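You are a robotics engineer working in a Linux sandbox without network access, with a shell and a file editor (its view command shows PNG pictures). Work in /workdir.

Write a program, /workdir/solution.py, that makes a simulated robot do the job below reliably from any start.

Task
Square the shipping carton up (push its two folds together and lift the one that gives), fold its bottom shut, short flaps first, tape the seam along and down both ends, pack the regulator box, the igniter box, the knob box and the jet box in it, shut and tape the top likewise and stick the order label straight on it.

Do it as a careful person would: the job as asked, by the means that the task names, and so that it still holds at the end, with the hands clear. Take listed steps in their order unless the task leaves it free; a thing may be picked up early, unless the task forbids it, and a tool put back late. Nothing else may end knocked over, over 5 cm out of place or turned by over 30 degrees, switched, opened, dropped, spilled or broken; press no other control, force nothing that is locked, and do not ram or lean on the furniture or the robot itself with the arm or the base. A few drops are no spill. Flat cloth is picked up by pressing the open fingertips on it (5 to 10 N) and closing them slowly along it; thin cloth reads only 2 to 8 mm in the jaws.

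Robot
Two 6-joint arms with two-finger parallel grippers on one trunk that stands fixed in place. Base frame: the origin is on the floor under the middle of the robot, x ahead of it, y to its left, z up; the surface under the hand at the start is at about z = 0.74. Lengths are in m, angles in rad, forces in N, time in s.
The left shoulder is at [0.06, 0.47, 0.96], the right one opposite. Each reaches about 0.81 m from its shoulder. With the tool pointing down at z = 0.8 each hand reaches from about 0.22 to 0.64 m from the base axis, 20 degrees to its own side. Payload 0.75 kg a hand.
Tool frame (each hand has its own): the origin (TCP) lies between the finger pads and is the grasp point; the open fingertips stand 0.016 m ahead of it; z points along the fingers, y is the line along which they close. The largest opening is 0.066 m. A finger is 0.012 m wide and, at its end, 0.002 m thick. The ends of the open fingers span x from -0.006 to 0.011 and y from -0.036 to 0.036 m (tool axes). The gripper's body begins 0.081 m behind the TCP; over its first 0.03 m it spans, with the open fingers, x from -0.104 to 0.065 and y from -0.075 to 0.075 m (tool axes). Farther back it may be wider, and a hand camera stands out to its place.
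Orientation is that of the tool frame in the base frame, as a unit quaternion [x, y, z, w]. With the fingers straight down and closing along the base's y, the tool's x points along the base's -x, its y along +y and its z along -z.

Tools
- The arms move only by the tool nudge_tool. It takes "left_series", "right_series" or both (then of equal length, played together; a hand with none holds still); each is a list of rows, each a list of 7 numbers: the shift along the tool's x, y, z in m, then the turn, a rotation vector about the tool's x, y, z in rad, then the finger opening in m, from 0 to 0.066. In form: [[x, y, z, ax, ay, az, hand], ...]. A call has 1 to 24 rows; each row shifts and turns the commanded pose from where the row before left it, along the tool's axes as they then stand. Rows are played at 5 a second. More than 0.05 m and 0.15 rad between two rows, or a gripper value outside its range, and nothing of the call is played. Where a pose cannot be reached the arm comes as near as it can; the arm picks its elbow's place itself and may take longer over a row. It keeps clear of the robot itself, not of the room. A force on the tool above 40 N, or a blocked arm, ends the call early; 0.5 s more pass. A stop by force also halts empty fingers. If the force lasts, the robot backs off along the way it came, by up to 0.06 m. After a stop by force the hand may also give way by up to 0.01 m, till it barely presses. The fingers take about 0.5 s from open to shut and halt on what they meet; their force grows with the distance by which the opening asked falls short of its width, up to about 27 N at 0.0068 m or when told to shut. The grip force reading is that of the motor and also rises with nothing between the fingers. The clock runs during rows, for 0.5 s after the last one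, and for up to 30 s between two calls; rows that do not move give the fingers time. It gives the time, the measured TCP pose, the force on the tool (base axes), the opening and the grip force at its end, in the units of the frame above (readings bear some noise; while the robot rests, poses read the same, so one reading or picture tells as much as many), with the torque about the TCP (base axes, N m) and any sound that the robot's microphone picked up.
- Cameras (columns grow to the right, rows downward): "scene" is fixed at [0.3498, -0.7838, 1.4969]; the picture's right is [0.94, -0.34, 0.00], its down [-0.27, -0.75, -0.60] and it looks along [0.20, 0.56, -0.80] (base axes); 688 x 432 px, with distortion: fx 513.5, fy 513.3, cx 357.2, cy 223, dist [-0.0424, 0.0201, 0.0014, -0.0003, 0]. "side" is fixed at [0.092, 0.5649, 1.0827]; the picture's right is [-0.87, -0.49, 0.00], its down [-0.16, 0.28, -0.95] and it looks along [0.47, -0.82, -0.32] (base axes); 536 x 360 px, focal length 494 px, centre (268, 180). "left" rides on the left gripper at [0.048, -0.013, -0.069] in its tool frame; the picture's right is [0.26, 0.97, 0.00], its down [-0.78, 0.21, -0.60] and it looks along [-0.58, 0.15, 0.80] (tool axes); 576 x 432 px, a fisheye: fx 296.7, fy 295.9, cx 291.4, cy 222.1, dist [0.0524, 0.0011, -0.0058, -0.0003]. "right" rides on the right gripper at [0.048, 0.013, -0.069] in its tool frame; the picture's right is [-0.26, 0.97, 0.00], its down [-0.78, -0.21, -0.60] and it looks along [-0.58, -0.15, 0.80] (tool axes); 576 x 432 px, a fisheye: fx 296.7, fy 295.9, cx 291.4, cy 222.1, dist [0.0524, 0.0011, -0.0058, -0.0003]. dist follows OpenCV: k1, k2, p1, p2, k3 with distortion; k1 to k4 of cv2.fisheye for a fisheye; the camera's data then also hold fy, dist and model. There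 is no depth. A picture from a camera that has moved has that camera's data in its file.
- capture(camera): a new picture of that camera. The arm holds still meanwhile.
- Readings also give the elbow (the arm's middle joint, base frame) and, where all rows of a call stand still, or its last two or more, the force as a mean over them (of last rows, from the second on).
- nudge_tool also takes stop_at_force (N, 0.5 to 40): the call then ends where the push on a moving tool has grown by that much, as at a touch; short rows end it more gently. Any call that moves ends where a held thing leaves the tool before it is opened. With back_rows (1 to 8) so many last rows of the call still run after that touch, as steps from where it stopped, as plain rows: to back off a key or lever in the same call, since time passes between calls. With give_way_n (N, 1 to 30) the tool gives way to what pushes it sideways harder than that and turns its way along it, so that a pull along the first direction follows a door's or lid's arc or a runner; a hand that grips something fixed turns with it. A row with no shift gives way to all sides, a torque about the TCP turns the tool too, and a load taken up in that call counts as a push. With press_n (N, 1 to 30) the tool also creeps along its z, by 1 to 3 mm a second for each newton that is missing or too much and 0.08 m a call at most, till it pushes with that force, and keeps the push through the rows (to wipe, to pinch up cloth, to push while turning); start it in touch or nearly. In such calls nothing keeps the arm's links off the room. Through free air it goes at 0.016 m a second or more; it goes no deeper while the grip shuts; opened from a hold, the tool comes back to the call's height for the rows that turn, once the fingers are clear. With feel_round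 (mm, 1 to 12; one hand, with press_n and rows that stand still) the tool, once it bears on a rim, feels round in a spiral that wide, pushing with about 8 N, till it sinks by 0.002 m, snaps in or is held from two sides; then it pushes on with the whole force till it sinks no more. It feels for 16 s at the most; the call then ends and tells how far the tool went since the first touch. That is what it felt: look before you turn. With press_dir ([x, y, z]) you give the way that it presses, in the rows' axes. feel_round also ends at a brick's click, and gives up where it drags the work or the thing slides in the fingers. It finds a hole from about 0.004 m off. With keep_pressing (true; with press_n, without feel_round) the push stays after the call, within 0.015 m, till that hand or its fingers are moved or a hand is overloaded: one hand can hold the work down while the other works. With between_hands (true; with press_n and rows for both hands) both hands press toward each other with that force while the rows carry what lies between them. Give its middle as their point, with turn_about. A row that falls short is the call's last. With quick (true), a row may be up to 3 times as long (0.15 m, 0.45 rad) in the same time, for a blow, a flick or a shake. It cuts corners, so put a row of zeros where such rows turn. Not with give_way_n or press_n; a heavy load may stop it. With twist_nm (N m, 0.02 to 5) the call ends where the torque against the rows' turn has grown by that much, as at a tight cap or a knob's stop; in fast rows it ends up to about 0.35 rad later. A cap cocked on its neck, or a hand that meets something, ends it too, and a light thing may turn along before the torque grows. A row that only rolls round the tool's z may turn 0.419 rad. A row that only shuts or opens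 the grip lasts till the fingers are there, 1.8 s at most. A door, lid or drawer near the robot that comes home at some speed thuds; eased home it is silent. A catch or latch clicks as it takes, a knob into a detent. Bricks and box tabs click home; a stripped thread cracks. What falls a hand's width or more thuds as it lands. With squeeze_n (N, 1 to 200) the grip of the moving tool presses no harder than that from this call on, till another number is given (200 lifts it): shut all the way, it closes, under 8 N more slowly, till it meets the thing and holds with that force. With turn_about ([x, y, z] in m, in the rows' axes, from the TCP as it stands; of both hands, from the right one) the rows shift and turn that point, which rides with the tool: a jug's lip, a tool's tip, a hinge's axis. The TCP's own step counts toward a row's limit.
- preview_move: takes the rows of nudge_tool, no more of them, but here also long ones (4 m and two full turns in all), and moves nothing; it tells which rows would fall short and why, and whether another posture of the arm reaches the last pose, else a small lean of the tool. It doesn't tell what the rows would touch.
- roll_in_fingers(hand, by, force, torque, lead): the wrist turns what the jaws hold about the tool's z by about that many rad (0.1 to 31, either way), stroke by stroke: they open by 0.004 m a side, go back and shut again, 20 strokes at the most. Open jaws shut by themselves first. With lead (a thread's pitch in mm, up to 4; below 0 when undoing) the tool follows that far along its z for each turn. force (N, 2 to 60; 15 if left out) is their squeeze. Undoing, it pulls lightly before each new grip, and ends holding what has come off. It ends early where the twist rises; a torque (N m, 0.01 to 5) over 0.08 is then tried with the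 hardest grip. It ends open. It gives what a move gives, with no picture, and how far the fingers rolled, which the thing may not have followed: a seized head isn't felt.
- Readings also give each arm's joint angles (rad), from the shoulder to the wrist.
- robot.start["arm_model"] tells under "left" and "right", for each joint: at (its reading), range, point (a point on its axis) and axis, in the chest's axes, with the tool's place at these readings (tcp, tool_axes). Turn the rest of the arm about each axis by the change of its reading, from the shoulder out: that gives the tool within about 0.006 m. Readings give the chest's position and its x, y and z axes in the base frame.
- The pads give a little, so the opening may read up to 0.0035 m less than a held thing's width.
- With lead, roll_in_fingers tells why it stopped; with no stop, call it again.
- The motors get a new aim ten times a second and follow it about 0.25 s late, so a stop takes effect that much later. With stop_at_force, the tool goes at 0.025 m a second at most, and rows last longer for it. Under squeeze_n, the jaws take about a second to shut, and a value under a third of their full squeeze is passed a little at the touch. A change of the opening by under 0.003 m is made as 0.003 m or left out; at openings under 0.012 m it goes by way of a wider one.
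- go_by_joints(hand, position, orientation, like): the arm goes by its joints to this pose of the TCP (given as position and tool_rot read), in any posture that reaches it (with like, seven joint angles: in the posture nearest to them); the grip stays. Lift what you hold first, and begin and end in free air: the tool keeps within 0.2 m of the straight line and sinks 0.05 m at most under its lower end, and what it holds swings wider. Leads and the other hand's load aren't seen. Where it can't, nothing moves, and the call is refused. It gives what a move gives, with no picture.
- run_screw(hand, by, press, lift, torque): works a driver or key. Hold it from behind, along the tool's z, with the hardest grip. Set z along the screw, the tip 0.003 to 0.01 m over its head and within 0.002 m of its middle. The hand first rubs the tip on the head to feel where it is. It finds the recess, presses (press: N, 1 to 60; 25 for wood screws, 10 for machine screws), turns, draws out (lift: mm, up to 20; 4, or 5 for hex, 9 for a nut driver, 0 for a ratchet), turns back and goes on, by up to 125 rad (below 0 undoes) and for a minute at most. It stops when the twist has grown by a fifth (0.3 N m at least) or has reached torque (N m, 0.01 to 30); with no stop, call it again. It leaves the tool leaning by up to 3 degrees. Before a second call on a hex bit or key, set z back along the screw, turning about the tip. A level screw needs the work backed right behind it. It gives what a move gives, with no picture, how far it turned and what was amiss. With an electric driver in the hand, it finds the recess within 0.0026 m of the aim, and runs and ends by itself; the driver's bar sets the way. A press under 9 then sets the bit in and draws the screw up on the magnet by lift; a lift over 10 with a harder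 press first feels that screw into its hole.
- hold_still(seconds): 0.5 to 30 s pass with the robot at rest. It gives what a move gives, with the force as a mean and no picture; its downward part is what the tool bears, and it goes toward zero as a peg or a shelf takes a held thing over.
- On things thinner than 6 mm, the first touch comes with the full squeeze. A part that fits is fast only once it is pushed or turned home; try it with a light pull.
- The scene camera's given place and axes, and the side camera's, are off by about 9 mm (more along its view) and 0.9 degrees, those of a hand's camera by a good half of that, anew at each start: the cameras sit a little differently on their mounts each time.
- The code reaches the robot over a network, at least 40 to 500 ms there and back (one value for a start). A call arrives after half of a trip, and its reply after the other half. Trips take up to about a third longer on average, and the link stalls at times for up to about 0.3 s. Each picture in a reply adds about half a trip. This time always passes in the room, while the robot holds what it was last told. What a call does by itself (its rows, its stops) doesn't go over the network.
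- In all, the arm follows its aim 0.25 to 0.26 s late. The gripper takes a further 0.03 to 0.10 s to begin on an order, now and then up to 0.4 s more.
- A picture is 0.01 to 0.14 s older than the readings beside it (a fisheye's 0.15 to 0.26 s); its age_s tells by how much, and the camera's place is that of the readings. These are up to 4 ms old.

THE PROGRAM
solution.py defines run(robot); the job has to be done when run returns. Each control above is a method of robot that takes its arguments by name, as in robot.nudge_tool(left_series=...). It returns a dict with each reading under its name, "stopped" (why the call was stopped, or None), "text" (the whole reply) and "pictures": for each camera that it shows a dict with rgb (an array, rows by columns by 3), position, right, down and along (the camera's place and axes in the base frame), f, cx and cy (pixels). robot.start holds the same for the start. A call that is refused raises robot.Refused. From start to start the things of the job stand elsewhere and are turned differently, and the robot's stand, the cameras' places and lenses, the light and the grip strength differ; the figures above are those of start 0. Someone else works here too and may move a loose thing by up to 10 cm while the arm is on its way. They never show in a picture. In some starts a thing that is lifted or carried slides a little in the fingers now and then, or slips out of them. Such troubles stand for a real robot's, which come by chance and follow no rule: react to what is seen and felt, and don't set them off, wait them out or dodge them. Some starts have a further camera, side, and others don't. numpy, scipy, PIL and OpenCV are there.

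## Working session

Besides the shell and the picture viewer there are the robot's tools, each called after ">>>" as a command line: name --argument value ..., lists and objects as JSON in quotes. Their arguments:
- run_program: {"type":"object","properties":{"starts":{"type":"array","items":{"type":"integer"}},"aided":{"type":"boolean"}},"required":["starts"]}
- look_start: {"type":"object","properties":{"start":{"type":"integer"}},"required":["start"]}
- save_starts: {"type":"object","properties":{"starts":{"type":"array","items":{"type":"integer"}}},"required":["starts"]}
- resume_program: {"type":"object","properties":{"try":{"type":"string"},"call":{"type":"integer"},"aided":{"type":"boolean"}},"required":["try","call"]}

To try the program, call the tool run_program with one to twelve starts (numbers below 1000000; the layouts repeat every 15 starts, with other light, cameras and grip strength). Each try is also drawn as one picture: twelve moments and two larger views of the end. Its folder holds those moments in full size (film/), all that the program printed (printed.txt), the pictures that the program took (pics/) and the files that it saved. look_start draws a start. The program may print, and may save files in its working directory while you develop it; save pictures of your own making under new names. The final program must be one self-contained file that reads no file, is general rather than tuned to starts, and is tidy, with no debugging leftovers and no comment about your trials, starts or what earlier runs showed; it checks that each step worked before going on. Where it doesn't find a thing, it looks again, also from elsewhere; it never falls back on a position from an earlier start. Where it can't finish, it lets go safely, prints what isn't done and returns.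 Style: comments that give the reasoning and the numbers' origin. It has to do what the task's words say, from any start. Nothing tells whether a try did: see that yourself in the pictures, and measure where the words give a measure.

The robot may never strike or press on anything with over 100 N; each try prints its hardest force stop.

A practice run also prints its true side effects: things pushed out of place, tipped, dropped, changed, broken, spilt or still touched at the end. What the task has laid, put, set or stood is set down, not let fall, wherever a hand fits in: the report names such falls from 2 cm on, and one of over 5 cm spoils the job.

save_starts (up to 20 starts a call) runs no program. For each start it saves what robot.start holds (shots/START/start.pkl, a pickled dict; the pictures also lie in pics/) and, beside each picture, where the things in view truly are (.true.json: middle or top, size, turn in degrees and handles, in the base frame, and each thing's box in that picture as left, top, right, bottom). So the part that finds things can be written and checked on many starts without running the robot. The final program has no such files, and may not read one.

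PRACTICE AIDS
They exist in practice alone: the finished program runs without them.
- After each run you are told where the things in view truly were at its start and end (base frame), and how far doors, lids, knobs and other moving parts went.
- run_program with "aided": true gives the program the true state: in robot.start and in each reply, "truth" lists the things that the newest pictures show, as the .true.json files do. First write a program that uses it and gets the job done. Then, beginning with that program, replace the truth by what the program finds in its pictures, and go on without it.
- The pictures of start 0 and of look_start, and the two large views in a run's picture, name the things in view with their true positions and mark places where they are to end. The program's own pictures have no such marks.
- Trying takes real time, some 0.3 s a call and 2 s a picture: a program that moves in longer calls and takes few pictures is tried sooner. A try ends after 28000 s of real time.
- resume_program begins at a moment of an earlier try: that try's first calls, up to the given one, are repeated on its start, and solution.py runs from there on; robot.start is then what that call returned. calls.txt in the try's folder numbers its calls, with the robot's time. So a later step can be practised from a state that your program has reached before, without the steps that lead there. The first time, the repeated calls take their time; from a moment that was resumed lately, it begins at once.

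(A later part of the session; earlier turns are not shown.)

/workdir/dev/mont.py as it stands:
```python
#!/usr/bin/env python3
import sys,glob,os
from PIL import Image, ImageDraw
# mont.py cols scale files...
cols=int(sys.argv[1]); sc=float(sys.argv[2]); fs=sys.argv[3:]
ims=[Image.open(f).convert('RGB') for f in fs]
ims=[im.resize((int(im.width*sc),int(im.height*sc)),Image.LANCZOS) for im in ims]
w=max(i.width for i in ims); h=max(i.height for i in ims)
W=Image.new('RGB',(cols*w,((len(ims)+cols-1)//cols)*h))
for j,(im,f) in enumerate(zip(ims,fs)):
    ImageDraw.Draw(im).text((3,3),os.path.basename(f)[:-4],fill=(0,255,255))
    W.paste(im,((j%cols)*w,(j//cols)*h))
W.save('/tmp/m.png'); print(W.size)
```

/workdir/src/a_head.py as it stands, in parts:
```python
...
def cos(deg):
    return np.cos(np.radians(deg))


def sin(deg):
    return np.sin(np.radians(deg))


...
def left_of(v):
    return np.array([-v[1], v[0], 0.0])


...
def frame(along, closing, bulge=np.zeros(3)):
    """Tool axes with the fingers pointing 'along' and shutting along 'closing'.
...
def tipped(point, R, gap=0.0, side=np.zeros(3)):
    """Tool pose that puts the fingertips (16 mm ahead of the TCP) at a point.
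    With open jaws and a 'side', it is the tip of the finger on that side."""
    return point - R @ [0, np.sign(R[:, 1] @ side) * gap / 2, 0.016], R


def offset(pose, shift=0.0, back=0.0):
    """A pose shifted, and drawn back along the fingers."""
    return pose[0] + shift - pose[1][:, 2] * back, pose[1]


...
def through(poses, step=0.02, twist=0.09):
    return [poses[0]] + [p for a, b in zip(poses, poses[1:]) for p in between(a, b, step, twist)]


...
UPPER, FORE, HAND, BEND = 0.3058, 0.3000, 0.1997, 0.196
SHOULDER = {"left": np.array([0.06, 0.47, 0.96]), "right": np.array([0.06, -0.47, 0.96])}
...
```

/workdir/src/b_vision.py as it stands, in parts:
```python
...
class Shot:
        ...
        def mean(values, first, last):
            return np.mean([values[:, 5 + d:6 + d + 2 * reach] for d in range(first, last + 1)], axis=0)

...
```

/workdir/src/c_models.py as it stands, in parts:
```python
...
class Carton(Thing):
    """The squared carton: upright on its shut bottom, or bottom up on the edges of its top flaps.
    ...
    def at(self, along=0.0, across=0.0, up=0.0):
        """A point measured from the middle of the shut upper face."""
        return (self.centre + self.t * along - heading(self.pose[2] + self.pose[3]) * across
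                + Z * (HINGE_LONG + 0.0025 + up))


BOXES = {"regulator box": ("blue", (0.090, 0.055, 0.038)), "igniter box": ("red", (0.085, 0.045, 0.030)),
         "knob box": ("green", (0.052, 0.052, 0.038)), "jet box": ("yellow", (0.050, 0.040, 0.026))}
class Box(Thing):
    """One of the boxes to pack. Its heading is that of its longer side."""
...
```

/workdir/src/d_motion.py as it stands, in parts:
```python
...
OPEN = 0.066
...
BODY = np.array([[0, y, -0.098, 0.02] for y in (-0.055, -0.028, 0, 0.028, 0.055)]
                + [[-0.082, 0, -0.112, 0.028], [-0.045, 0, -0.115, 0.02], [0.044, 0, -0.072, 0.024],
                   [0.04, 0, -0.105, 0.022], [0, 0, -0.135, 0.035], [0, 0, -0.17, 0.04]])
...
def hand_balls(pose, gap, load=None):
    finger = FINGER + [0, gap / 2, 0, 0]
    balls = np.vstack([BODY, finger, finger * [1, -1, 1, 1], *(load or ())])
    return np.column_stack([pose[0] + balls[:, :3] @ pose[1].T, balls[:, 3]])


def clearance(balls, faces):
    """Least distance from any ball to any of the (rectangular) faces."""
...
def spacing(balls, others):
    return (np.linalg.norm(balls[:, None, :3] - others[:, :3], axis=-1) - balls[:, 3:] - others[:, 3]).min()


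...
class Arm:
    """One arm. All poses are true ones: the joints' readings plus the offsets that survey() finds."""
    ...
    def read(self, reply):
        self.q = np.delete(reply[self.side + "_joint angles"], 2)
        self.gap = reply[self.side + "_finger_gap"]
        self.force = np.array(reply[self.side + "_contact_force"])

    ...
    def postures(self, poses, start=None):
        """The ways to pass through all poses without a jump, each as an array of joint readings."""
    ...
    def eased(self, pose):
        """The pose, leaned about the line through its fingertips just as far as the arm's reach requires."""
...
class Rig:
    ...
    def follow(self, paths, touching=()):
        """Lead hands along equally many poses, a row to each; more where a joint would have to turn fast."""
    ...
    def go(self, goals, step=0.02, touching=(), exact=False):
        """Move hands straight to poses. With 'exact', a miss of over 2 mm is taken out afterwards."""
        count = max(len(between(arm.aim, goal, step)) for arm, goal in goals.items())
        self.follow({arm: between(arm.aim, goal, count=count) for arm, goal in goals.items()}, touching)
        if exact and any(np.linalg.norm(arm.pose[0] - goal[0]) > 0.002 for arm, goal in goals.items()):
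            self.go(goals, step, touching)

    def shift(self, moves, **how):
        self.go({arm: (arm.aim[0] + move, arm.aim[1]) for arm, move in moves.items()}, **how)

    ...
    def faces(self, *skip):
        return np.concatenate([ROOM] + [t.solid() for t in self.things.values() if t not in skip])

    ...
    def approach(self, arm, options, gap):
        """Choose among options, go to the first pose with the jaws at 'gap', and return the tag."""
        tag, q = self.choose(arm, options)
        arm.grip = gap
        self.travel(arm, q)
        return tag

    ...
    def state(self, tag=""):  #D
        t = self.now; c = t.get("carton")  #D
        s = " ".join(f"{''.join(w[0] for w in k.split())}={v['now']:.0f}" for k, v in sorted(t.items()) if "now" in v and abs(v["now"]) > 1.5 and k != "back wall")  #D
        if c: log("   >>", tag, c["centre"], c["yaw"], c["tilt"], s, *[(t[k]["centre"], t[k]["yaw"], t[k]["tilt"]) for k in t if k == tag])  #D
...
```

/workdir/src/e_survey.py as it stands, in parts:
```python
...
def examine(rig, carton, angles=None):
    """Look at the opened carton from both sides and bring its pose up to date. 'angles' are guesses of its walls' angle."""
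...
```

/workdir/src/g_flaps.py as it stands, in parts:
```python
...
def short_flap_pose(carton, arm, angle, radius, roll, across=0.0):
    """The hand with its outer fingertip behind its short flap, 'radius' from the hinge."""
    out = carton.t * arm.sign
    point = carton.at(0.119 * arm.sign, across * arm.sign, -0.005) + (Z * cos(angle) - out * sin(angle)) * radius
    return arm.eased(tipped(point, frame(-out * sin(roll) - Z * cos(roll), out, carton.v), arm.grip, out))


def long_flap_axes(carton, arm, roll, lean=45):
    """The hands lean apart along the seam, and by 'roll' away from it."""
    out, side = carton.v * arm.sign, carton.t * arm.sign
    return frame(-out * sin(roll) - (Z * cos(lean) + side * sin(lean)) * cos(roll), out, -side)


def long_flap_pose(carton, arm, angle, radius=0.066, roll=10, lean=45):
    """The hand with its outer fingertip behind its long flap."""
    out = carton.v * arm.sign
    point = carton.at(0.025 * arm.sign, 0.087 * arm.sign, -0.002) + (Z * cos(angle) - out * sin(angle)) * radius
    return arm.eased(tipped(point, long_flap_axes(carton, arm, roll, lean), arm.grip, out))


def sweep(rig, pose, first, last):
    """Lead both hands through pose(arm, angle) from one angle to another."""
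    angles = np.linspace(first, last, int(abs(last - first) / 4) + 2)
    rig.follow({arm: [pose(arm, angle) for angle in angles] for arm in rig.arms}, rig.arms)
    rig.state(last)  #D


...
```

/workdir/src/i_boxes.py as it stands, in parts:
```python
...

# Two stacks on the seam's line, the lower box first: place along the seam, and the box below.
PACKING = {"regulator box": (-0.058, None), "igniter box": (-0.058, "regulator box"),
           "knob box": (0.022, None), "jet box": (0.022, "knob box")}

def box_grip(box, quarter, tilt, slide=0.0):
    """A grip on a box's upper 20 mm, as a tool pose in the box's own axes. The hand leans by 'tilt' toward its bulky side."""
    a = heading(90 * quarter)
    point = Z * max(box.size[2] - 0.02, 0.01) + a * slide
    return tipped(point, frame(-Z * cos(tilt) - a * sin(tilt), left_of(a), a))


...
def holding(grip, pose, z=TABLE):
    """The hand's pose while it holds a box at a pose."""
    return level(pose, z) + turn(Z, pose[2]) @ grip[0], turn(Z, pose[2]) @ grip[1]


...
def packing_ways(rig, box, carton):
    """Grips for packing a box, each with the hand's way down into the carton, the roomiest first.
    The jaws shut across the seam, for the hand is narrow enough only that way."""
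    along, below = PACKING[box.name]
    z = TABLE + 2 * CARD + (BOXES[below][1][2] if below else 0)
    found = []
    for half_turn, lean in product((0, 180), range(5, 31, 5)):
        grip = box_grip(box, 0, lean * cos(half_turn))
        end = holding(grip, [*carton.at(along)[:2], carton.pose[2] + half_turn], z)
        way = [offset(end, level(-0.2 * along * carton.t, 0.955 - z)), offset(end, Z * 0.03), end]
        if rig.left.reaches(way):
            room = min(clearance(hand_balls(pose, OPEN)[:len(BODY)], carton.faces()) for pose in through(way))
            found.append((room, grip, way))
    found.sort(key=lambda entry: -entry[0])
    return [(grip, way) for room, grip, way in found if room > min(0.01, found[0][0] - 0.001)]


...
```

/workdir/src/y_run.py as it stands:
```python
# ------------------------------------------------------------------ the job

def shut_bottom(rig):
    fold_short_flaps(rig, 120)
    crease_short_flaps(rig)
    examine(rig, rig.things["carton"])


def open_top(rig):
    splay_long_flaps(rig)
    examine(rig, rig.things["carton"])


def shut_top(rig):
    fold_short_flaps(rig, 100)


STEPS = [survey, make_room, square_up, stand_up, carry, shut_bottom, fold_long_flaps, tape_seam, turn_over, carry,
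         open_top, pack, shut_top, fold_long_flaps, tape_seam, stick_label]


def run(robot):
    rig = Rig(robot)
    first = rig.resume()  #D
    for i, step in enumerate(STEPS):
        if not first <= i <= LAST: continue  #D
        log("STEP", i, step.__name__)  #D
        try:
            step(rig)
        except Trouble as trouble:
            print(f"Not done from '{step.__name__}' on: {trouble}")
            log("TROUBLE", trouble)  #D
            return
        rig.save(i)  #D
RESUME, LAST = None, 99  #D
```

```bash
cd /workdir && python3 - <<'E'
p='src/g_flaps.py'; s=open(p).read()
a=s.index("def sweep("); 
s=s[:a]+'''def sweep(rig, arms, pose, first, last):
    """Lead hands through pose(arm, angle) from one angle to another."""
    angles = np.linspace(first, last, int(abs(last - first) / 4) + 2)
    rig.follow({arm: [pose(arm, angle) for angle in angles] for arm in arms}, arms)
    rig.state(last)  #D


def hover(rig, arms, pose, angles, gap):
    """Bring hands down to the first of their poses, in postures that reach them all."""
    for arm in arms:
        arm.grip = gap
        poses = [pose(arm, angle) for angle in angles]
        rig.approach(arm, [(0, [arm.eased(offset(poses[0], Z * 0.06))] + poses, None)], gap)
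    rig.go({arm: pose(arm, angles[0]) for arm in arms}, exact=True)


def fold_short_flaps(rig):
    """Fold both short flaps in. Going down between the long flaps they square the tube;
    where it is askew, they are pushed nearer to its sharp corners, which helps."""
    carton = rig.things["carton"]
    last = {rig.left: 120, rig.right: 100 if carton.upright else 120}   # The goods lie under the right one.

    def pose(arm, angle):
        angle = min(angle, last[arm])
        return short_flap_pose(carton, arm, angle, np.interp(angle, (90, 120), (0.066, 0.04)),
                               np.interp(angle, (80, 125), (30, 15)), (carton.pose[3] - 90) * 0.001)

    hover(rig, rig.arms, pose, range(-12, 121, 11), 0.04)
    sweep(rig, rig.arms, pose, -10, 50)
    sweep(rig, rig.arms, pose, 50, 120)
    sweep(rig, rig.arms, pose, 120, 45)
    rig.go({arm: arm.eased(offset(arm.aim, Z * 0.05)) for arm in rig.arms})
    carton.pose[[3, 5, 7]] = 90, 0.7 * last[rig.left] - 19, 0.7 * last[rig.right] - 19


def crease_short_flaps(rig, arms):
    """Pinch short flaps back against the inside of their walls. They then stay down by themselves."""
    carton = rig.things["carton"]

    def pose(arm, depth):
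        out = carton.t * arm.sign
        point = carton.at(0.132 * arm.sign, -0.015, -0.005 - depth)
        return arm.eased(tipped(point, frame(-out * sin(5) - Z * cos(5), out, carton.v), arm.grip, out))

    hover(rig, arms, pose, (-0.045, 0.035), 0.064)
    for gap, depth in ((0.064, 0.035), (0.045, 0.035), (0.03, 0.035), (0.02, 0.035), (0.014, 0.035), (0.064, 0.035), (0.064, -0.09)):
        for arm in arms:
            arm.grip = gap
        rig.go({arm: pose(arm, depth) for arm in arms}, 0.002 if gap < 0.064 else 0.006, arms)
        rig.state(gap)  #D
    carton.pose[[6 - arm.sign for arm in arms]] = 87


def splay_long_flaps(rig):
    """Bend the long flaps outward, to make room for the hand that packs."""
    carton = rig.things["carton"]

    def pose(arm, angle):
        return long_flap_pose(carton, arm, angle, 0.062, 0, 25)

    hover(rig, rig.arms, pose, range(14, -60, -12), 0)
    sweep(rig, rig.arms, pose, 14, -58)
    sweep(rig, rig.arms, pose, -58, -5)
    rig.shift({arm: Z * 0.08 for arm in rig.arms})
    carton.pose[[4, 6]] = -22


def fold_long_flaps(rig):
    """Fold the long flaps over the short ones, and leave the left hand holding both down."""
    carton, (left, right) = rig.things["carton"], rig.arms

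    def pose(arm, angle):
        return long_flap_pose(carton, arm, angle, np.interp(angle, (40, 90), (0.066, 0.053)))

    def holding_down(arm, up):
        return arm.eased(tipped(carton.at(-0.072, -0.045, up), long_flap_axes(carton, arm, 0)))

    if carton.upright:
        # The right short flap cannot be creased over the goods. So the right hand holds it down on them until
        # the first long flap lies on it. Either hand's push keeps the carton from sliding under the other's.
        hover(rig, [right], holding_down, (0.06, -0.04), 0)
        rig.go({right: holding_down(right, -0.04)}, 0.006, [right])
        rig.state()  #D
        for arm in rig.arms:
            hover(rig, [arm], pose, range(-36, 99, 11), 0)
            sweep(rig, [arm], pose, -32, 98)
            if arm is left:
                rig.go({right: offset(right.aim, Z * 0.06, 0.06)}, 0.01)
                carton.pose[[4, 7]] = 90
    else:
        hover(rig, rig.arms, pose, range(-12, 99, 11), 0.04)
        sweep(rig, rig.arms, pose, -8, 40)
        sweep(rig, rig.arms, pose, 40, 98)
    for left.grip, roll in ((0.02, 10), (0.04, 10), (OPEN, 10), (OPEN, 0))[2 * (not carton.upright):]:
        rig.go({left: long_flap_pose(carton, left, 98, 0.053, roll)}, 0.004, [left])
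    rig.go({right: offset(right.aim, Z * 0.03, 0.08)})
    rig.go({left: tipped(carton.at(-0.045, 0, -0.016), long_flap_axes(carton, left, 0, 50))}, 0.008, [left])
    rig.state()  #D
    carton.pose[4:] = 90
'''
open(p,'w').write(s)
p='src/y_run.py'; s=open(p).read()
s=s.replace("    fold_short_flaps(rig, 120)\n    crease_short_flaps(rig)","    fold_short_flaps(rig)\n    crease_short_flaps(rig, rig.arms)").replace("    fold_short_flaps(rig, 100)","    fold_short_flaps(rig)\n    crease_short_flaps(rig, [rig.left])\n    examine(rig, rig.things[\"carton\"])")
open(p,'w').write(s)
p='src/i_boxes.py'; s=open(p).read()
s=s.replace('''# Two stacks on the seam's line, the lower box first: place along the seam, and the box below.
PACKING = {"regulator box": (-0.058, None), "igniter box": (-0.058, "regulator box"),
           "knob box": (0.022, None), "jet box": (0.022, "knob box")}''','''# Two stacks on the seam's line, clear of the left short flap's swing (which comes within 0.04 of the middle).
# For each box: its place along the seam, the box below, and whether it lies across the seam.
PACKING = {"regulator box": (-0.065, None, 0), "igniter box": (-0.066, "regulator box", 0),
           "knob box": (0.014, None, 0), "jet box": (0.008, "knob box", 1)}''')
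s=s.replace("along, below = PACKING[box.name]","along, below, across = PACKING[box.name]")
s=s.replace('''        grip = box_grip(box, 0, lean * cos(half_turn))
        end = holding(grip, [*carton.at(along)[:2], carton.pose[2] + half_turn], z)''','''        grip = box_grip(box, across, lean * cos(half_turn))
        end = holding(grip, [*carton.at(along)[:2], carton.pose[2] + half_turn - 90 * across], z)''')
open(p,'w').write(s)
E
python3 - <<'E'
exec(open('/workdir/dev/vt.py').read())
c=Carton(True,(0.39,-0.035),140,90,(10,20,30,40))
for k,f in enumerate(c.faces()): 
    if k%6==2: print(k//6, ((f.mean(0)-c.centre)@np.array([c.t,c.v,Z]).T).round(3))
class R: left=Arm('left')
for st in ((0.39,-0.035),(0.41,-0.025),(0.39,-0.06)):
  c=Carton(True,st,140,90,(-22,0,-22,0))
  for n in BOXES:
    b=Box(n); W=packing_ways(R,b,c); print(st,n,[(round(np.degrees(np.arccos(-g[1][2,2]))),round(float(w[2][1][:,0]@c.t),1),round(min(clearance(hand_balls(pose, OPEN)[:len(BODY)], c.faces()) for pose in through(w)),3)) for g,w in W])
E
```

```text
0 [-0.     0.078  0.092]
1 [0.105 0.    0.087]
2 [ 0.    -0.064  0.087]
3 [-0.093 -0.     0.08 ]
(0.39, -0.035) regulator box [(30, 0.9, np.float64(0.016)), (30, -0.9, np.float64(0.016))]
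(0.39, -0.035) igniter box [(30, 0.9, np.float64(0.024)), (30, -0.9, np.float64(0.02))]
(0.39, -0.035) knob box [(15, 1.0, np.float64(0.014))]
(0.39, -0.035) jet box [(15, 1.0, np.float64(0.02)), (20, 0.9, np.float64(0.011))]
(0.41, -0.025) regulator box [(30, -0.9, np.float64(0.016)), (30, 0.9, np.float64(0.016))]
(0.41, -0.025) igniter box [(30, 0.9, np.float64(0.024)), (30, -0.9, np.float64(0.02))]
(0.41, -0.025) knob box [(15, 1.0, np.float64(0.014))]
(0.41, -0.025) jet box [(15, 1.0, np.float64(0.02)), (20, 0.9, np.float64(0.011))]
(0.39, -0.06) regulator box []
(0.39, -0.06) igniter box []
(0.39, -0.06) knob box [(20, 0.9, np.float64(0.005))]
(0.39, -0.06) jet box [(20, 0.9, np.float64(0.011))]
```

```bash
cd /workdir && sed -i 's/range(5, 31, 5)):/range(5, 41, 5)):/; s/level(-0.2 \* along \* carton.t, 0.955 - z)/level(-0.35 * along * carton.t, 0.955 - z)/' src/i_boxes.py && dev/cfg "('074',10)" 15 dev/gs.py
```

```text
(no output)
```

>>> resume_program --try "074_start3" --call 295 --aided true

```text
start 3: the program ran to its end; ended at 993 s after 159 calls; force stops 0; side effects: spares front top is still touched; sp gun is still touched; picture: runs/075_start3/film.png
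truly, at the start (base frame, m): shipping carton middle [0.454, -0.134, 0.742], turned -90.0 degrees; regulator box middle [0.306, 0.097, 0.759], turned -164.0 degrees; shipping carton inside top [0.409, -0.134, 0.828], turned -90.0 degrees; igniter box middle [0.399, 0.242, 0.755], turned -28.0 degrees; knob box middle [0.455, 0.037, 0.759], turned 141.0 degrees; jet box middle [0.523, 0.246, 0.753], turned -146.0 degrees; order label middle [0.574, 0.142, 0.815], turned -90.0 degrees; shipping carton front bottom flap middle [0.36, -0.134, 0.742], turned to 0.0 degrees (shut 90.0, open 0.0); shipping carton left bottom flap middle [0.364, -0.098, 0.749], turned to 0.0 degrees (shut 90.0, open 0.0); shipping carton back bottom flap middle [0.36, -0.303, 0.752], turned to 0.0 degrees (shut 90.0, open 0.0); shipping carton left wall middle [0.454, -0.098, 0.749], turned to 2.0 degrees (shut 90.0, open 0.0); shipping carton back wall middle [0.454, -0.303, 0.752], turned to 178.0 degrees (shut 90.0, open 0.0); shipping carton right bottom flap middle [0.364, -0.339, 0.745], turned to -0.0 degrees (shut 90.0, open 0.0); shipping carton right wall middle [0.454, -0.339, 0.745], turned to 2.0 degrees (shut 90.0, open 0.0); shipping carton front top flap middle [0.548, -0.134, 0.742], turned to 0.0 degrees (shut 90.0, open 0.0); shipping carton left top flap middle [0.544, -0.098, 0.749], turned to 0.0 degrees (shut 90.0, open 0.0)
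truly, at the end (base frame, m): shipping carton middle [0.434, 0.05, 0.792], turned -45.0 degrees; regulator box middle [0.419, -0.055, 0.766], turned -134.0 degrees; igniter box middle [0.417, -0.055, 0.8], turned 46.0 degrees; jet box middle [0.368, -0.008, 0.796], turned -43.0 degrees; order label middle [0.574, 0.142, 0.815], turned -90.0 degrees; shipping carton right top flap middle [0.429, -0.069, 0.84], turned to 88.2 degrees (shut 90.0, open 0.0); red tape gun middle [0.487, -0.125, 0.979], turned -54.0 degrees; shipping carton back top flap middle [0.337, -0.051, 0.87], turned to 52.0 degrees (shut 90.0, open 0.0); shipping carton front top flap middle [0.408, 0.024, 0.866], turned to 58.3 degrees (shut 90.0, open 0.0); shipping carton right wall middle [0.46, -0.099, 0.792], turned to 88.9 degrees (shut 90.0, open 0.0); shipping carton back wall middle [0.313, -0.075, 0.792], turned to 91.1 degrees (shut 90.0, open 0.0); shipping carton right bottom flap middle [0.429, -0.068, 0.745], turned to 89.7 degrees (shut 90.0, open 0.0); shipping carton left top flap middle [0.318, 0.044, 0.84], turned to 88.9 degrees (shut 90.0, open 0.0); shipping carton back bottom flap middle [0.344, -0.044, 0.742], turned to 90.0 degrees (shut 90.0, open 0.0); shipping carton front bottom flap middle [0.403, 0.02, 0.742], turned to 90.0 degrees (shut 90.0, open 0.0); shipping carton left bottom flap middle [0.318, 0.044, 0.745], turned to 89.7 degrees (shut 90.0, open 0.0)
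truly, parts that move: shipping carton front bottom flap turns from 90 (shut) to 0 (open) degrees: 0 at the start, 0 to 90.2 on the way, 90 at the end; shipping carton left bottom flap turns from 90 (shut) to 0 (open) degrees: 0 at the start, 0 to 90 on the way, 89.7 at the end; shipping carton back bottom flap turns from 90 (shut) to 0 (open) degrees: 0 at the start, 0 to 90.3 on the way, 90 at the end; shipping carton left wall turns from 90 (shut) to 0 (open) degrees: 2 at the start, 2 to 89.1 on the way, 88.9 at the end; shipping carton back wall turns from 90 (shut) to 0 (open) degrees: 178 at the start, 90.9 to 178 on the way, 91.1 at the end; shipping carton right bottom flap turns from 90 (shut) to 0 (open) degrees: -0 at the start, -0 to 90.1 on the way, 89.7 at the end; shipping carton right wall turns from 90 (shut) to 0 (open) degrees: 2 at the start, 2 to 89.1 on the way, 88.9 at the end; shipping carton front top flap turns from 90 (shut) to 0 (open) degrees: 0 at the start, -51.8 to 90.3 on the way, 58.3 at the end
Not done from 'tape_seam' on: a hand cannot follow its path
```

```bash
cd /workdir && dev/lg 'gun|STEP|TROU|SAVED|locate|>>|stop|label|snap' 170 | uniq | sed 's/ [bflr]bf=90//g'
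```

```text
STEP 11 pack
 locate jet box [0.93 57] [0.515 0.244 -54.788] moved [0.561 -0.605 0.839]
 >> jet box [0.458, 0.028, 0.792] -45.0 90 ftf=-24 lw=89 ([0.52, 0.241, 0.754], -91.0, 1)
 locate jet box [0.98 56] [0.514 0.239 -0.326] moved [3.174 -1.33 -0.326]
 locate regulator box [0.98 45] [0.301 0.166 450.152] moved [2.312 2.674 0.106]
 >> regulator box [0.458, 0.028, 0.792] -45.0 90 btf=-23 ftf=-24 lw=89 rw=89 ([0.446, -0.079, 0.767], -134.0, 1)
 locate igniter box [0.73 37] [0.39 0.242 0.596] moved [-2.605 -0.047 -0.138]
 >> igniter box [0.458, 0.028, 0.792] -45.0 90 btf=-23 ftf=-24 lw=89 rw=89 ([0.443, -0.08, 0.8], 46.0, 0)
 locate knob box [0.89 51] [0.451 0.165 300.874] moved [-0.008 -0.52 0.649]
 >> knob box [0.458, 0.028, 0.792] -45.0 90 btf=-23 ftf=-24 lw=89 rw=89 ([0.387, -0.024, 0.766], 136.0, 0)
 locate jet box [0.96 53] [0.512 0.24 178.781] moved [-2.311 0.854 -0.893]
 >> jet box [0.458, 0.028, 0.792] -45.0 90 btf=-23 ftf=-24 lw=89 rw=89 ([0.391, -0.03, 0.797], -44.0, 0)
 locate carton [0.75 292] [0.388 -0.035 134.862 91.924 -25.371 1.241 -22.197 0.224] moved [1.057 -0.488 -0.538]
 >> truth [0.458, 0.028, 0.792] -45.0 90 btf=-23 ftf=-24 lw=89 rw=89
SAVED 11 075_start3 call 382
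STEP 12 shut_top
 >> 50 [0.458, 0.028, 0.792] -45.0 90 btf=-23 ftf=-24 ltf=48 lw=89 rtf=45 rw=89
 >> 120 [0.458, 0.028, 0.792] -45.0 90 btf=-23 ftf=-24 ltf=103 lw=89 rtf=94 rw=89
 >> 45 [0.458, 0.028, 0.792] -45.0 90 btf=-23 ftf=-24 ltf=55 lw=89 rtf=52 rw=89
 >> 0.064 [0.458, 0.028, 0.792] -45.0 90 btf=-23 ftf=-24 ltf=115 lw=89 rtf=52 rw=89
 >> 0.045 [0.455, 0.031, 0.792] -46.0 90 btf=-23 ftf=-24 ltf=122 lw=89 rtf=51 rw=89
861 l [0.299 0.035 0.827] miss [5 -3 4] [-1 -1 0] F [0 0 3] g 31.0 stopped in row 3 (left hand): the held thing left the tool; the commanded pose is now the
stopped in row 3 (left hand): the held thing left the tool; the commanded pose is now the measured one [array([1.05, 0.58, 1.51, 0.03, 0.92, 1.85])]
 >> 0.03 [0.456, 0.03, 0.792] -46.0 90 btf=-23 ftf=-24 ltf=132 lw=89 rtf=51 rw=89
864 l [0.293 0.037 0.829] miss [2 -4 7] [-1 -1 0] F [2 -2 3] g 21.4 stopped in row 3 (left hand): the held thing left the tool; the commanded pose is now the
stopped in row 3 (left hand): the held thing left the tool; the commanded pose is now the measured one [array([1.06, 0.56, 1.54, 0.04, 0.9 , 1.86])]
 >> 0.02 [0.456, 0.029, 0.792] -45.0 90 btf=-23 ftf=-24 ltf=149 lw=89 rtf=51 rw=89
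866 l [0.29 0.042 0.826] miss [2 -2 4] [-1 0 0] F [2 -4 1] g 12.8 stopped in row 3 (left hand): the held thing left the tool; the commanded pose is now the
stopped in row 3 (left hand): the held thing left the tool; the commanded pose is now the measured one [array([1.06, 0.56, 1.56, 0.04, 0.9 , 1.86])]
866 l [0.29 0.042 0.826] miss [0 0 0] [0 0 0] F [2 -4 1] g 12.8 stopped in row 3 (left hand): the held thing left the tool; the commanded pose is now the
 >> 0.014 [0.454, 0.031, 0.792] -46.0 90 btf=-23 ftf=-24 ltf=161 lw=89 rtf=51 rw=89
 >> 0.064 [0.454, 0.031, 0.792] -46.0 90 btf=-23 ftf=-24 ltf=114 lw=89 rtf=51 rw=89
 >> 0.064 [0.454, 0.031, 0.792] -46.0 90 btf=-23 ftf=-24 ltf=89 lw=89 rtf=51 rw=89
 locate carton [0.7 246] [0.384 -0.032 134.075 91.896 -25.675 87.122 -21.933 52.901] moved [-4.625 3.051 -0.787]
 >> truth [0.454, 0.031, 0.792] -46.0 90 btf=-23 ftf=-24 ltf=89 lw=89 rtf=51 rw=89
SAVED 12 075_start3 call 408
STEP 13 fold_long_flaps
 >> [0.454, 0.031, 0.792] -46.0 90 btf=-23 ftf=-24 ltf=89 rtf=105 rw=89
 >> 98 [0.454, 0.031, 0.792] -46.0 90 btf=-22 ftf=90 ltf=90 lw=89 rtf=105 rw=89
 >> 98 [0.454, 0.031, 0.792] -46.0 90 btf=90 ftf=90 ltf=90 lw=89 rtf=90 rw=89
 >> [0.454, 0.031, 0.792] -46.0 90 btf=86 ftf=90 ltf=90 rtf=90 rw=89
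SAVED 13 075_start3 call 430
STEP 14 tape_seam
 locate carton [0.65 65] [0.386 -0.032 134.62 91.23 89.817 90 90 90] moved [2.58 0.539 0.545]
 locate tape gun [0.91 90] [0.474 -0.553 10.647] moved [5.185 6.885 0.271]
 locate tape gun [0.63 97] [0.474 -0.554 10.734] moved [-0.393 -1.459 0.086]
SAVED gun 075_start3 call 446
 >> (-0.104, -0.055, -20) [0.454, 0.031, 0.792] -46.0 90 btf=88 ftf=90 ltf=90 rtf=90 rw=89
 gun roller [-133 0 -62] believed [-124 -2 -62] lean -15 twist [0 0 2] F [12 -2 -7]
 heard: snap, rip
 >> (-0.104, -0.008, -20) [0.454, 0.031, 0.792] -46.0 90 btf=88 ftf=90 ltf=90 rtf=90 rw=89
 gun roller [-135 -3 -20] believed [-123 -5 -18] lean -13 twist [0 0 3] F [4 -3 -10]
 >> (-0.07, -0.007, 0) [0.454, 0.031, 0.792] -46.0 90 btf=88 ftf=90 ltf=90 rtf=90 rw=89
 gun roller [-131 -5 -13] believed [-97 -6 -14] lean 14 twist [-1 -1 10] F [12 0 -7]
TROUBLE a hand cannot follow its path
```

```bash
cd /workdir && dev/lg . 150 | tail -32 | grep -v 'shot\|travel'; ls runs/075_start3/film; cd runs/075_start3; ../../dev/mont.py 2 1.0 film/11* $(ls pics/*.png | tail -3)
```

```text
940 r [0.416 -0.559 0.999] miss [-1 1 -7] [1 0 0] F [8 -2 2] g 65.9
 locate tape gun [0.91 90] [0.474 -0.553 10.647] moved [5.185 6.885 0.271]
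947 r [0.439 -0.575 0.887] miss [1 1 2] [0 0 0] F [8 -2 -1] g 49.9
 locate tape gun [0.63 97] [0.474 -0.554 10.734] moved [-0.393 -1.459 0.086]
950 r [0.437 -0.578 0.815] miss [-1 -1 0] [0 0 0] F [2 0 2] g 49.9
952 r [0.438 -0.577 0.766] miss [0 1 1] [0 0 0] F [1 -2 2] g 49.9
jaws [('r', 21.8)]
958 r [0.43 -0.522 0.907] miss [0 -2 -5] [0 0 0] F [-8 0 -6] g 21.8
971 r [0.428 -0.519 0.986] miss [-2 1 -7] [0 1 0] F [-4 5 -5] g 21.8
SAVED gun 075_start3 call 446
976 r [0.608 -0.252 0.95] miss [1 -2 -6] [-1 1 0] F [-8 -1 -2] g 21.8
977 r [0.586 -0.228 0.929] miss [0 1 -2] [0 0 0] F [8 1 -7] g 21.8
978 l [0.403 -0.076 0.86] miss [-4 -20 33] [-5 -1 -3] F [-1 0 14] g 65.9
 heard: rip
982 r [0.535 -0.181 0.947] miss [7 -11 -3] [-2 -2 0] F [12 -2 -7] g 21.8
 >> (-0.104, -0.055, -20) [0.454, 0.031, 0.792] -46.0 90 bbf=90 btf=88 fbf=90 ftf=90 ltf=90 rbf=90 rtf=90 rw=89
 gun roller [-133 0 -62] believed [-124 -2 -62] lean -15 twist [0 0 2] F [12 -2 -7]
 heard: snap, rip
984 r [0.533 -0.181 0.991] miss [4 -10 -5] [-3 -2 0] F [4 -3 -10] g 22.1
 >> (-0.104, -0.008, -20) [0.454, 0.031, 0.792] -46.0 90 bbf=90 btf=88 fbf=90 ftf=90 ltf=90 rbf=90 rtf=90 rw=89
 gun roller [-135 -3 -20] believed [-123 -5 -18] lean -13 twist [0 0 3] F [4 -3 -10]
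 heard: rip
992 r [0.47 -0.116 1.015] miss [8 -13 -5] [-3 -2 0] F [12 0 -7] g 24.3
 >> (-0.07, -0.007, 0) [0.454, 0.031, 0.792] -46.0 90 bbf=90 btf=88 fbf=90 ftf=90 ltf=90 rbf=90 rtf=90 rw=89
 gun roller [-131 -5 -13] believed [-97 -6 -14] lean 14 twist [-1 -1 10] F [12 0 -7]
993 l [0.404 -0.067 0.901] miss [-2 -11 8] [-3 0 -2] F [2 -2 -3] g 65.9
NO CHAIN [('left', array([1.018, 0.602, 1.484, 2.41 , -0.237, -2.234]), array([0.406, -0.059, 0.899]), array([0.433, 0.024, 0.877]))]
TROUBLE a hand cannot follow its path
00_540s.png
01_570s.png
02_601s.png
03_633s.png
04_668s.png
05_704s.png
06_782s.png
07_825s.png
08_873s.png
09_920s.png
10_969s.png
11_993s.png
(1280, 864)
```

View /tmp/m.png

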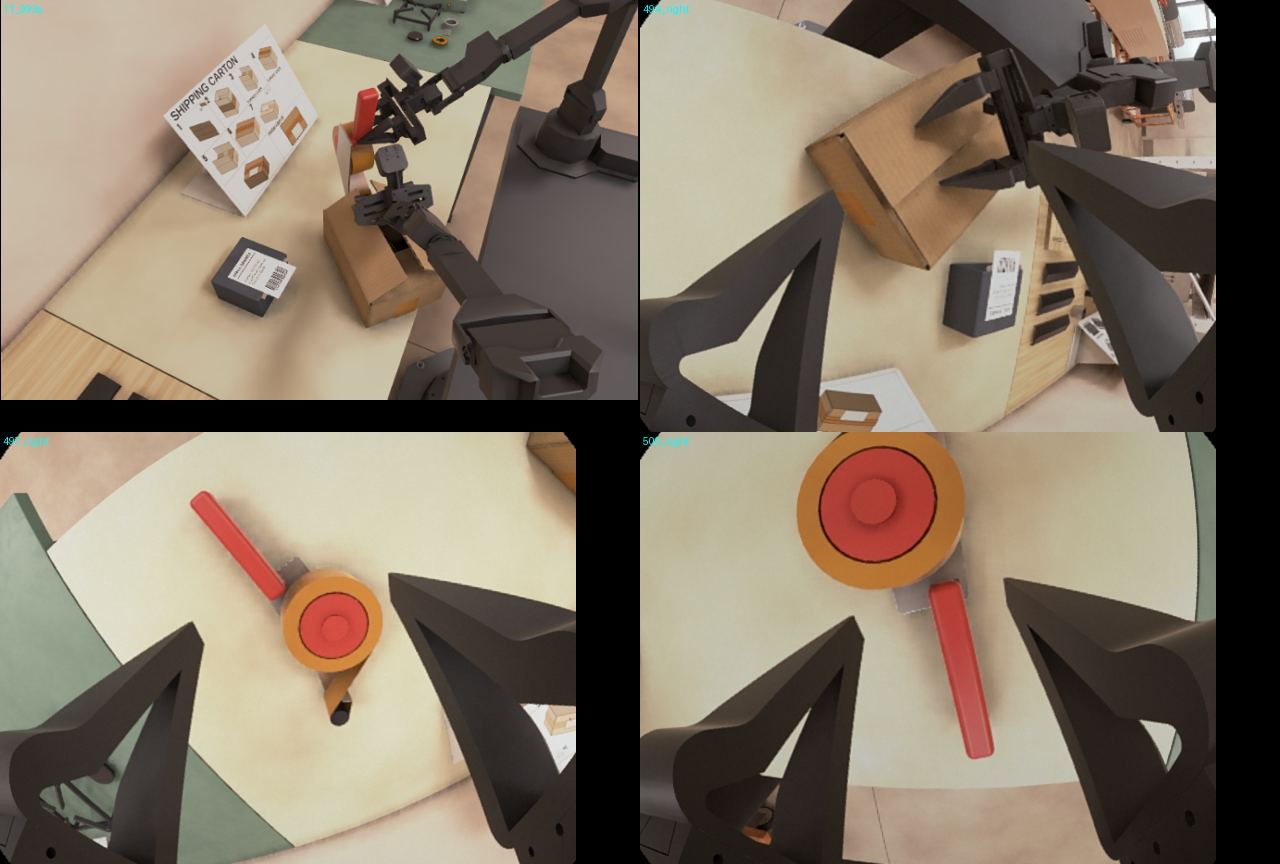

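```bash
cd /workdir && for f in 21 22 23 24 25 28 29 30; do echo "== e$f"; grep -n "mv(" dev/e$f.py | grep -v "def mv" | cut -c1-230 | head -5; done; grep -l "snap" runs/0[2-5]*/log.txt runs/0[2-5]*/printed.txt 2>/dev/null | tr '\n' ' '
```

```text
== e21
22:    mv(-0.145,0.865,0); mv(-0.13,0.865,0); b.snap('right'); b.snap('scene')
23:    mv(-0.13,0.90,0); mv(-0.13,0.925,0); b.snap('right'); mv(-0.118,0.937,5); mv(-0.08,0.932,10);  b.snap('right'); b.snap('scene'); mv(-0.02,0.932,10); b.snap('right'); b.snap('scene'); b.snap('left'); b.save('b')
== e22
10:    mv(-0.17,0.865,0,False,fix=1); G=regrip(b,G); mv(-0.16,0.865,0,False); b.mem.update(G=G,st=(C,u,v,w)); b.save('a')
11:    mv(-0.14,0.865,0); mv(-0.13,0.865,0); mv(-0.125,0.865,0); b.snap('scene')
12:    mv(-0.125,0.90,0); mv(-0.125,0.925,0); b.snap('scene'); mv(-0.118,0.932,5); mv(-0.08,0.926,10); b.snap('scene'); b.snap('left'); mv(-0.02,0.926,10); b.snap('scene'); b.snap('left'); b.save('b')
== e23
== e24
7:    mv((-0.14,-0.055,-30)); mv((-0.127,-0.055,-30)); b.snap('left')
8:    mv((-0.127,-0.03,-30)); mv((-0.127,-0.003,-28)); mv((-0.122,0.006,-26),(-0.11,0.006,-24),(-0.09,0.002,-20)); b.snap('left'); b.snap('scene'); b.save('a')
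13:    mv((-0.04,0.002,0)); mv((0.04,0.002,20)); b.snap('left'); mv((0.11,0.002,42)); b.snap('scene'); b.save('c')
14:    mv((0.124,0.004,45),(0.132,-0.002,48),(0.13,-0.02,50)); mv((0.13,-0.06,50)); b.snap('scene'); b.save('d')
15:    mv((0.132,-0.06,35)); mv((0.134,-0.06,20)); b.snap('scene'); mv((0.136,-0.07,10)); mv((0.19,-0.07,10)); b.snap('scene'); b.shift(R,Z*0.1+t*0.02-v*0.1); b.shift(L,Z*0.1); cstate(b); b.snap('left'); b.snap('scene'); b.save('e
== e25
6:    mv((-0.15,-0.055,-20),(-0.129,-0.055,-20)); mv((-0.129,0.008,-20),(-0.127,0.016,-20),(-0.117,0.016,-18),(-0.113,deep,-16),(-0.07,deep,-8)); b.snap('left')
11:    mv((-0.04,deep,0),(0.04,deep,20),(0.11,deep,45)); 
12:    mv((0.122,deep,48),(0.138,0.004,50),(0.139,-0.006,52),(0.129,-0.012,52),(0.129,-0.055,52)); b.snap('scene')
13:    mv((0.14,-0.057,40),(0.165,-0.06,20)); mv((0.19,-0.065,10)); mv((0.21,-0.065,10))
== e28
9:    mv((-0.15,-0.055,-20),(-0.136,-0.055,-20)); pr(fw,t,(-0.136,-0.055,-20),lead=6); s0=now()[0]
10:    pr(fw,t,(s0,-0.002,-20)); s0=now()[0]; mv((s0+0.003,0.012,-20),(s0+0.018,0.014,-20)); s0=now()[0]
17:    mv((0.139,z0,52),(0.139,z0-0.016,52)); pr(fw,-t,(0.139,z0-0.016,52),lead=6); pr(fw,-t,(now()[0],z0-0.067,52))
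18:    mv((0.145,-0.057,40),(0.17,-0.06,20))
== e29
6:    mv((-0.15,-0.055,-20),(-0.117,-0.055,-20)); mv((-0.117,0.0,-20)); mv((-0.118,0.018,-16),(-0.119,0.018,-8)); mv((-0.119,-0.006,-8)); mv((-0.07,-0.007,0))
11:    mv((0.02,-0.009,15),(0.11,-0.014,48)); mv((0.134,-0.012,50)); mv((0.143,-0.008,52),(0.143,0,52)); mv((0.119,0,52)); mv((0.119,-0.05,52))
12:    mv((0.145,-0.057,45)); mv((0.17,-0.06,20))
== e30
6:    mv((-0.15,-0.055,-20),(-0.104,-0.055,-20)); mv((-0.104,-0.008,-20)); mv((-0.114,0.006,-20),(-0.118,0.018,-16),(-0.119,0.018,-8),(-0.119,-0.006,-8),(-0.07,-0.007,0))
11:    mv((0.02,-0.009,15),(0.11,-0.014,48)); b.go({L:side(-0.028,0.012)},touch=[L],step=0.01); mv((0.134,-0.012,50),(0.141,-0.01,52),(0.106,-0.008,52)); mv((0.106,-0.05,52)); b.snap('left')
12:    mv((0.14,-0.057,45),(0.15,-0.057,20)); mv((0.16,-0.057,8)); mv((0.2,-0.057,8)); mv((0.24,-0.057,8))
runs/041_start8/log.txt runs/042_start8/log.txt runs/044_start8/log.txt runs/046_start8/log.txt runs/047_start8/log.txt runs/048_start8/log.txt runs/051_start8/printed.txt runs/052_start8/printed.txt runs/054_start8/printed.txt 
```

```bash
cd /workdir && for r in 041 042 044 047 048; do echo == $r; grep "gun roller" runs/${r}_start8/log.txt | sed -E 's/ +/ /g; s/roll -?[0-9]+ yaw -?[0-9]+ //; s/gun roller//; s/\[\] //; s/\. / /g; s/heard: //' | cut -c1-90 | tr '\n' ';' | cut -c1-1300; echo; done
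```

```text
== 041
  [-144 -0 873.] lean -30 F [13 0 -4.] [];  [-146 1 871.] lean -27 F [13 -3 -5.] ['rip'];  [-145 -1 893.] lean -27 F [ 3 -2 -8.] [];  [-140 -1 928.] lean -26 F [ 3 -2 -7.] ['rip'];  [-93 -5 938.] lean -19 F [10 2 -1.] [];  [-40 -7 944.] lean 1 F [7 4 2.] [];  [ 41 -10 948.] lean 21 F [-3 -8 -1.] [];  [109 -11 951.] lean 44 F [-1 -8 0.] ['rip, rip, rip'];  [137 -6 914.] lean 49 F [ 1 0 -2.] [];  [137 -8 873.] lean 50 F [ 1 -2 -2.] [];  [138 -8 873.] lean 35 F [ 0 9 -6.] [];  [148 -7 878.] lean 19 F [-0 9 -3.] [];  [159 -10 884.] lean 8 F [-4 9 4.] [];  [195 -5 866.] lean 10 F [-1 -7 -4.] ['snap'];

== 042
  [-122 -3 937.] lean 7 F [12 -2 2.] [];  [ 97 0 948.] lean 49 F [-0 -8 -1.] ['rip'];  [ 99 6 950.] lean 69 F [-1 3 9.] ['rip, rip'];  [ 89 5 947.] lean 36 F [0 7 5.] [];

== 044
  [-134 -3 873.] lean -19 F [12 1 -3.] [];  [-68 -4 941.] lean -8 F [8 3 1.] [];  [115 -6 941.] lean 45 F [-0 -7 -4.] [];  [138 -7 878.] lean 51 F [-1 1 -2.] [];  [173 -4 872.] lean 20 F [ 2 8 -5.] ['snap'];  [194 -5 868.] lean 10 F [ 0 9 -5.] [];  [216 -5 871.] lean 10 F [-1 -7 -5.] [];

== 047
  [-133 -2 874.] lean -18 F [12 -1 -4.] [];  [-133 -1 928.] lean -17 F [ 4 -2 -7.] [];  [-119 -4 951.] lean -8 F [10 2 -2.] [];  [-116 -9 941.] lean -9 F [ 6 0 10.] ['rip'];  [-68 -4 941.] lean 0 F [6 3 1.] ['rip, rip'];  [107 -5 939.] lean 51 F [-0 -8 2.] ['rip, rip'];  [144 -1 922.] lean 49 F [ 0 -8 -5.] [];  [151 1 936.] lean 51 F [ 1 -1 -7.] [];  [133 -1 932.] lean 51 F [-2 11 -4.] [];  [136 -0 882.] lean 50 F [-2 3 -2.] ['rip'];  [155 -1 874.] lean 44 F [-0 1 -8.] [];  [180 1 874.] lean 18 F [ 2 9 -4.] [];

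== 048
  [-134 -0 869.] lean -14 F [13 -3 -4.] [];  [-133 1 913.] lean -14 F [ 5 -3 -9.] ['rip, rip'];  [-68 -7 942.] lean 0 F [6 3 2.] ['rip'];  [107 -7 939.] lean 51 F [-0 -6 0.] ['rip, rip'];  [137 -3 913.] lean 46 F [-4 13 -5.] ['rip'];  [137 -4 873.] lean 46 F [-4 4 -1.] ['rip'];  [173 -3 874.] lean 16 F [-1 7 -6.] [];  [177 -1 880.] lean 5 F [ 2 8 -4.] [];  [217 -1 880.] lean 4 F [-1 -7 -6.] [];  [256 -0 880.] lean 5 F [-1 -8 -6.] ['snap'];
```

```bash
cd /workdir && cat > /tmp/t2.py <<'E'
exec(open('/workdir/dev/vt.py').read())
L,R=Arm('left'),Arm('right')
def q5(a,P):
    ch=[c for c in a.postures(through(P,0.02,0.1)) if c[0][4]>0]
    return (round(float(ch[0][:,4].min()),2) if ch else None), round(float(max(np.linalg.norm(offset(p,back=HAND)[0]-SHOULDER[a.side]) for p in P)),3)
for up in (False,True):
  for st,co in (((0.39,-0.035),140),((0.386,-0.032),134),((0.41,-0.025),140)):
    c=Carton(up,st,co)
    print(up,st,co)
    for lean,al in ((45,0.025),(35,0.04),(28,0.055)):
        def pose(arm,angle,roll=10):
            out=c.v*arm.sign; r=np.interp(angle,(40,90),(0.066,0.053))
            return arm.eased(tipped(c.at(al*arm.sign,0.087*arm.sign,-0.002)+(Z*cos(angle)-out*sin(angle))*r,long_flap_axes(c,arm,roll,lean),arm.grip,out))
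        L.grip=R.grip=0 if up else 0.04
        A=range(-32 if up else -12,99,10)
        sp=min(spacing(hand_balls(pose(L,98 if up else a),L.grip),hand_balls(pose(R,a),R.grip)) for a in A)
        print('  lean',lean,'L',q5(L,[pose(L,a) for a in A]+[pose(L,98,0)]),'R',q5(R,[pose(R,a) for a in A]),'spacing',round(sp,3),end=' | ')
        for l2,a2 in ((lean+5,-0.045),(lean,-0.02),(lean,0)):
            print(l2,a2,q5(L,[tipped(c.at(a2,0,z),long_flap_axes(c,L,0,l2)) for z in (-0.028,0.04)]),end=' ')
        print()
    def steady(across, up):
        away = c.t * cos(63) + c.v * sin(63)
        return tipped(c.at(0, across, up), frame(-Z - away, left_of(away), Z))
    print('  steady',q5(L,[steady(0.062,0.02),steady(0.062,-0.026),steady(0.012,-0.028)]))
E
python3 /tmp/t2.py
```

```text
False (0.39, -0.035) 140
  lean 45 L (0.25, 0.449) R (1.4, 0.537) spacing 0.057 | 50 -0.045 (0.39, 0.511) 45 -0.02 (0.45, 0.504) 45 0 (0.42, 0.487) 
  lean 35 L (0.51, 0.471) R (1.35, 0.541) spacing 0.061 | 40 -0.045 (0.61, 0.543) 35 -0.02 (0.69, 0.538) 35 0 (0.65, 0.52) 
  lean 28 L (0.68, 0.484) R (1.33, 0.543) spacing 0.055 | 33 -0.045 (0.81, 0.567) 28 -0.02 (0.89, 0.562) 28 0 (0.84, 0.545) 
  steady (0.94, 0.528)
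False (0.386, -0.032) 134
  lean 45 L (0.25, 0.45) R (1.28, 0.517) spacing 0.057 | 50 -0.045 (0.3, 0.503) 45 -0.02 (0.37, 0.496) 45 0 (0.34, 0.478) 
  lean 35 L (0.51, 0.473) R (1.24, 0.522) spacing 0.061 | 40 -0.045 (0.56, 0.536) 35 -0.02 (0.64, 0.531) 35 0 (0.6, 0.512) 
  lean 28 L (0.69, 0.486) R (1.23, 0.526) spacing 0.055 | 33 -0.045 (0.77, 0.561) 28 -0.02 (0.85, 0.556) 28 0 (0.8, 0.538) 
  steady (1.05, 0.544)
False (0.41, -0.025) 140
  lean 45 L (0.25, 0.453) R (1.45, 0.558) spacing 0.057 | 50 -0.045 (0.36, 0.512) 45 -0.02 (0.43, 0.506) 45 0 (0.4, 0.488) 
  lean 35 L (0.52, 0.475) R (1.41, 0.562) spacing 0.061 | 40 -0.045 (0.6, 0.545) 35 -0.02 (0.68, 0.539) 35 0 (0.64, 0.522) 
  lean 28 L (0.69, 0.488) R (1.39, 0.564) spacing 0.055 | 33 -0.045 (0.81, 0.569) 28 -0.02 (0.89, 0.564) 28 0 (0.84, 0.546) 
  steady (0.99, 0.538)
True (0.39, -0.035) 140
  lean 45 L (0.01, 0.425) R (1.23, 0.501) spacing 0.079 | 50 -0.045 (0.29, 0.494) 45 -0.02 (0.31, 0.484) 45 0 (0.3, 0.466) 
  lean 35 L (0.27, 0.44) R (1.15, 0.5) spacing 0.088 | 40 -0.045 (0.44, 0.522) 35 -0.02 (0.51, 0.515) 35 0 (0.47, 0.497) 
  lean 28 L (0.44, 0.45) R (1.1, 0.501) spacing 0.084 | 33 -0.045 (0.62, 0.545) 28 -0.02 (0.69, 0.539) 28 0 (0.64, 0.52) 
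  steady (0.83, 0.512)
True (0.386, -0.032) 134
  lean 45 L (0.03, 0.425) R (1.11, 0.48) spacing 0.079 | 50 -0.045 (0.19, 0.485) 45 -0.02 (0.22, 0.476) 45 0 (0.2, 0.457) 
  lean 35 L (0.29, 0.444) R (1.04, 0.481) spacing 0.088 | 40 -0.045 (0.37, 0.515) 35 -0.02 (0.45, 0.508) 35 0 (0.4, 0.489) 
  lean 28 L (0.46, 0.454) R (1.0, 0.482) spacing 0.084 | 33 -0.045 (0.57, 0.538) 28 -0.02 (0.65, 0.532) 28 0 (0.6, 0.513) 
  steady (0.93, 0.528)
True (0.41, -0.025) 140
  lean 45 L (0.04, 0.427) R (1.27, 0.523) spacing 0.079 | 50 -0.045 (0.26, 0.495) 45 -0.02 (0.28, 0.486) 45 0 (0.27, 0.467) 
  lean 35 L (0.29, 0.444) R (1.2, 0.522) spacing 0.088 | 40 -0.045 (0.43, 0.524) 35 -0.02 (0.5, 0.517) 35 0 (0.45, 0.498) 
  lean 28 L (0.45, 0.455) R (1.15, 0.523) spacing 0.084 | 33 -0.045 (0.62, 0.547) 28 -0.02 (0.69, 0.541) 28 0 (0.64, 0.522) 
  steady (0.87, 0.522)
```

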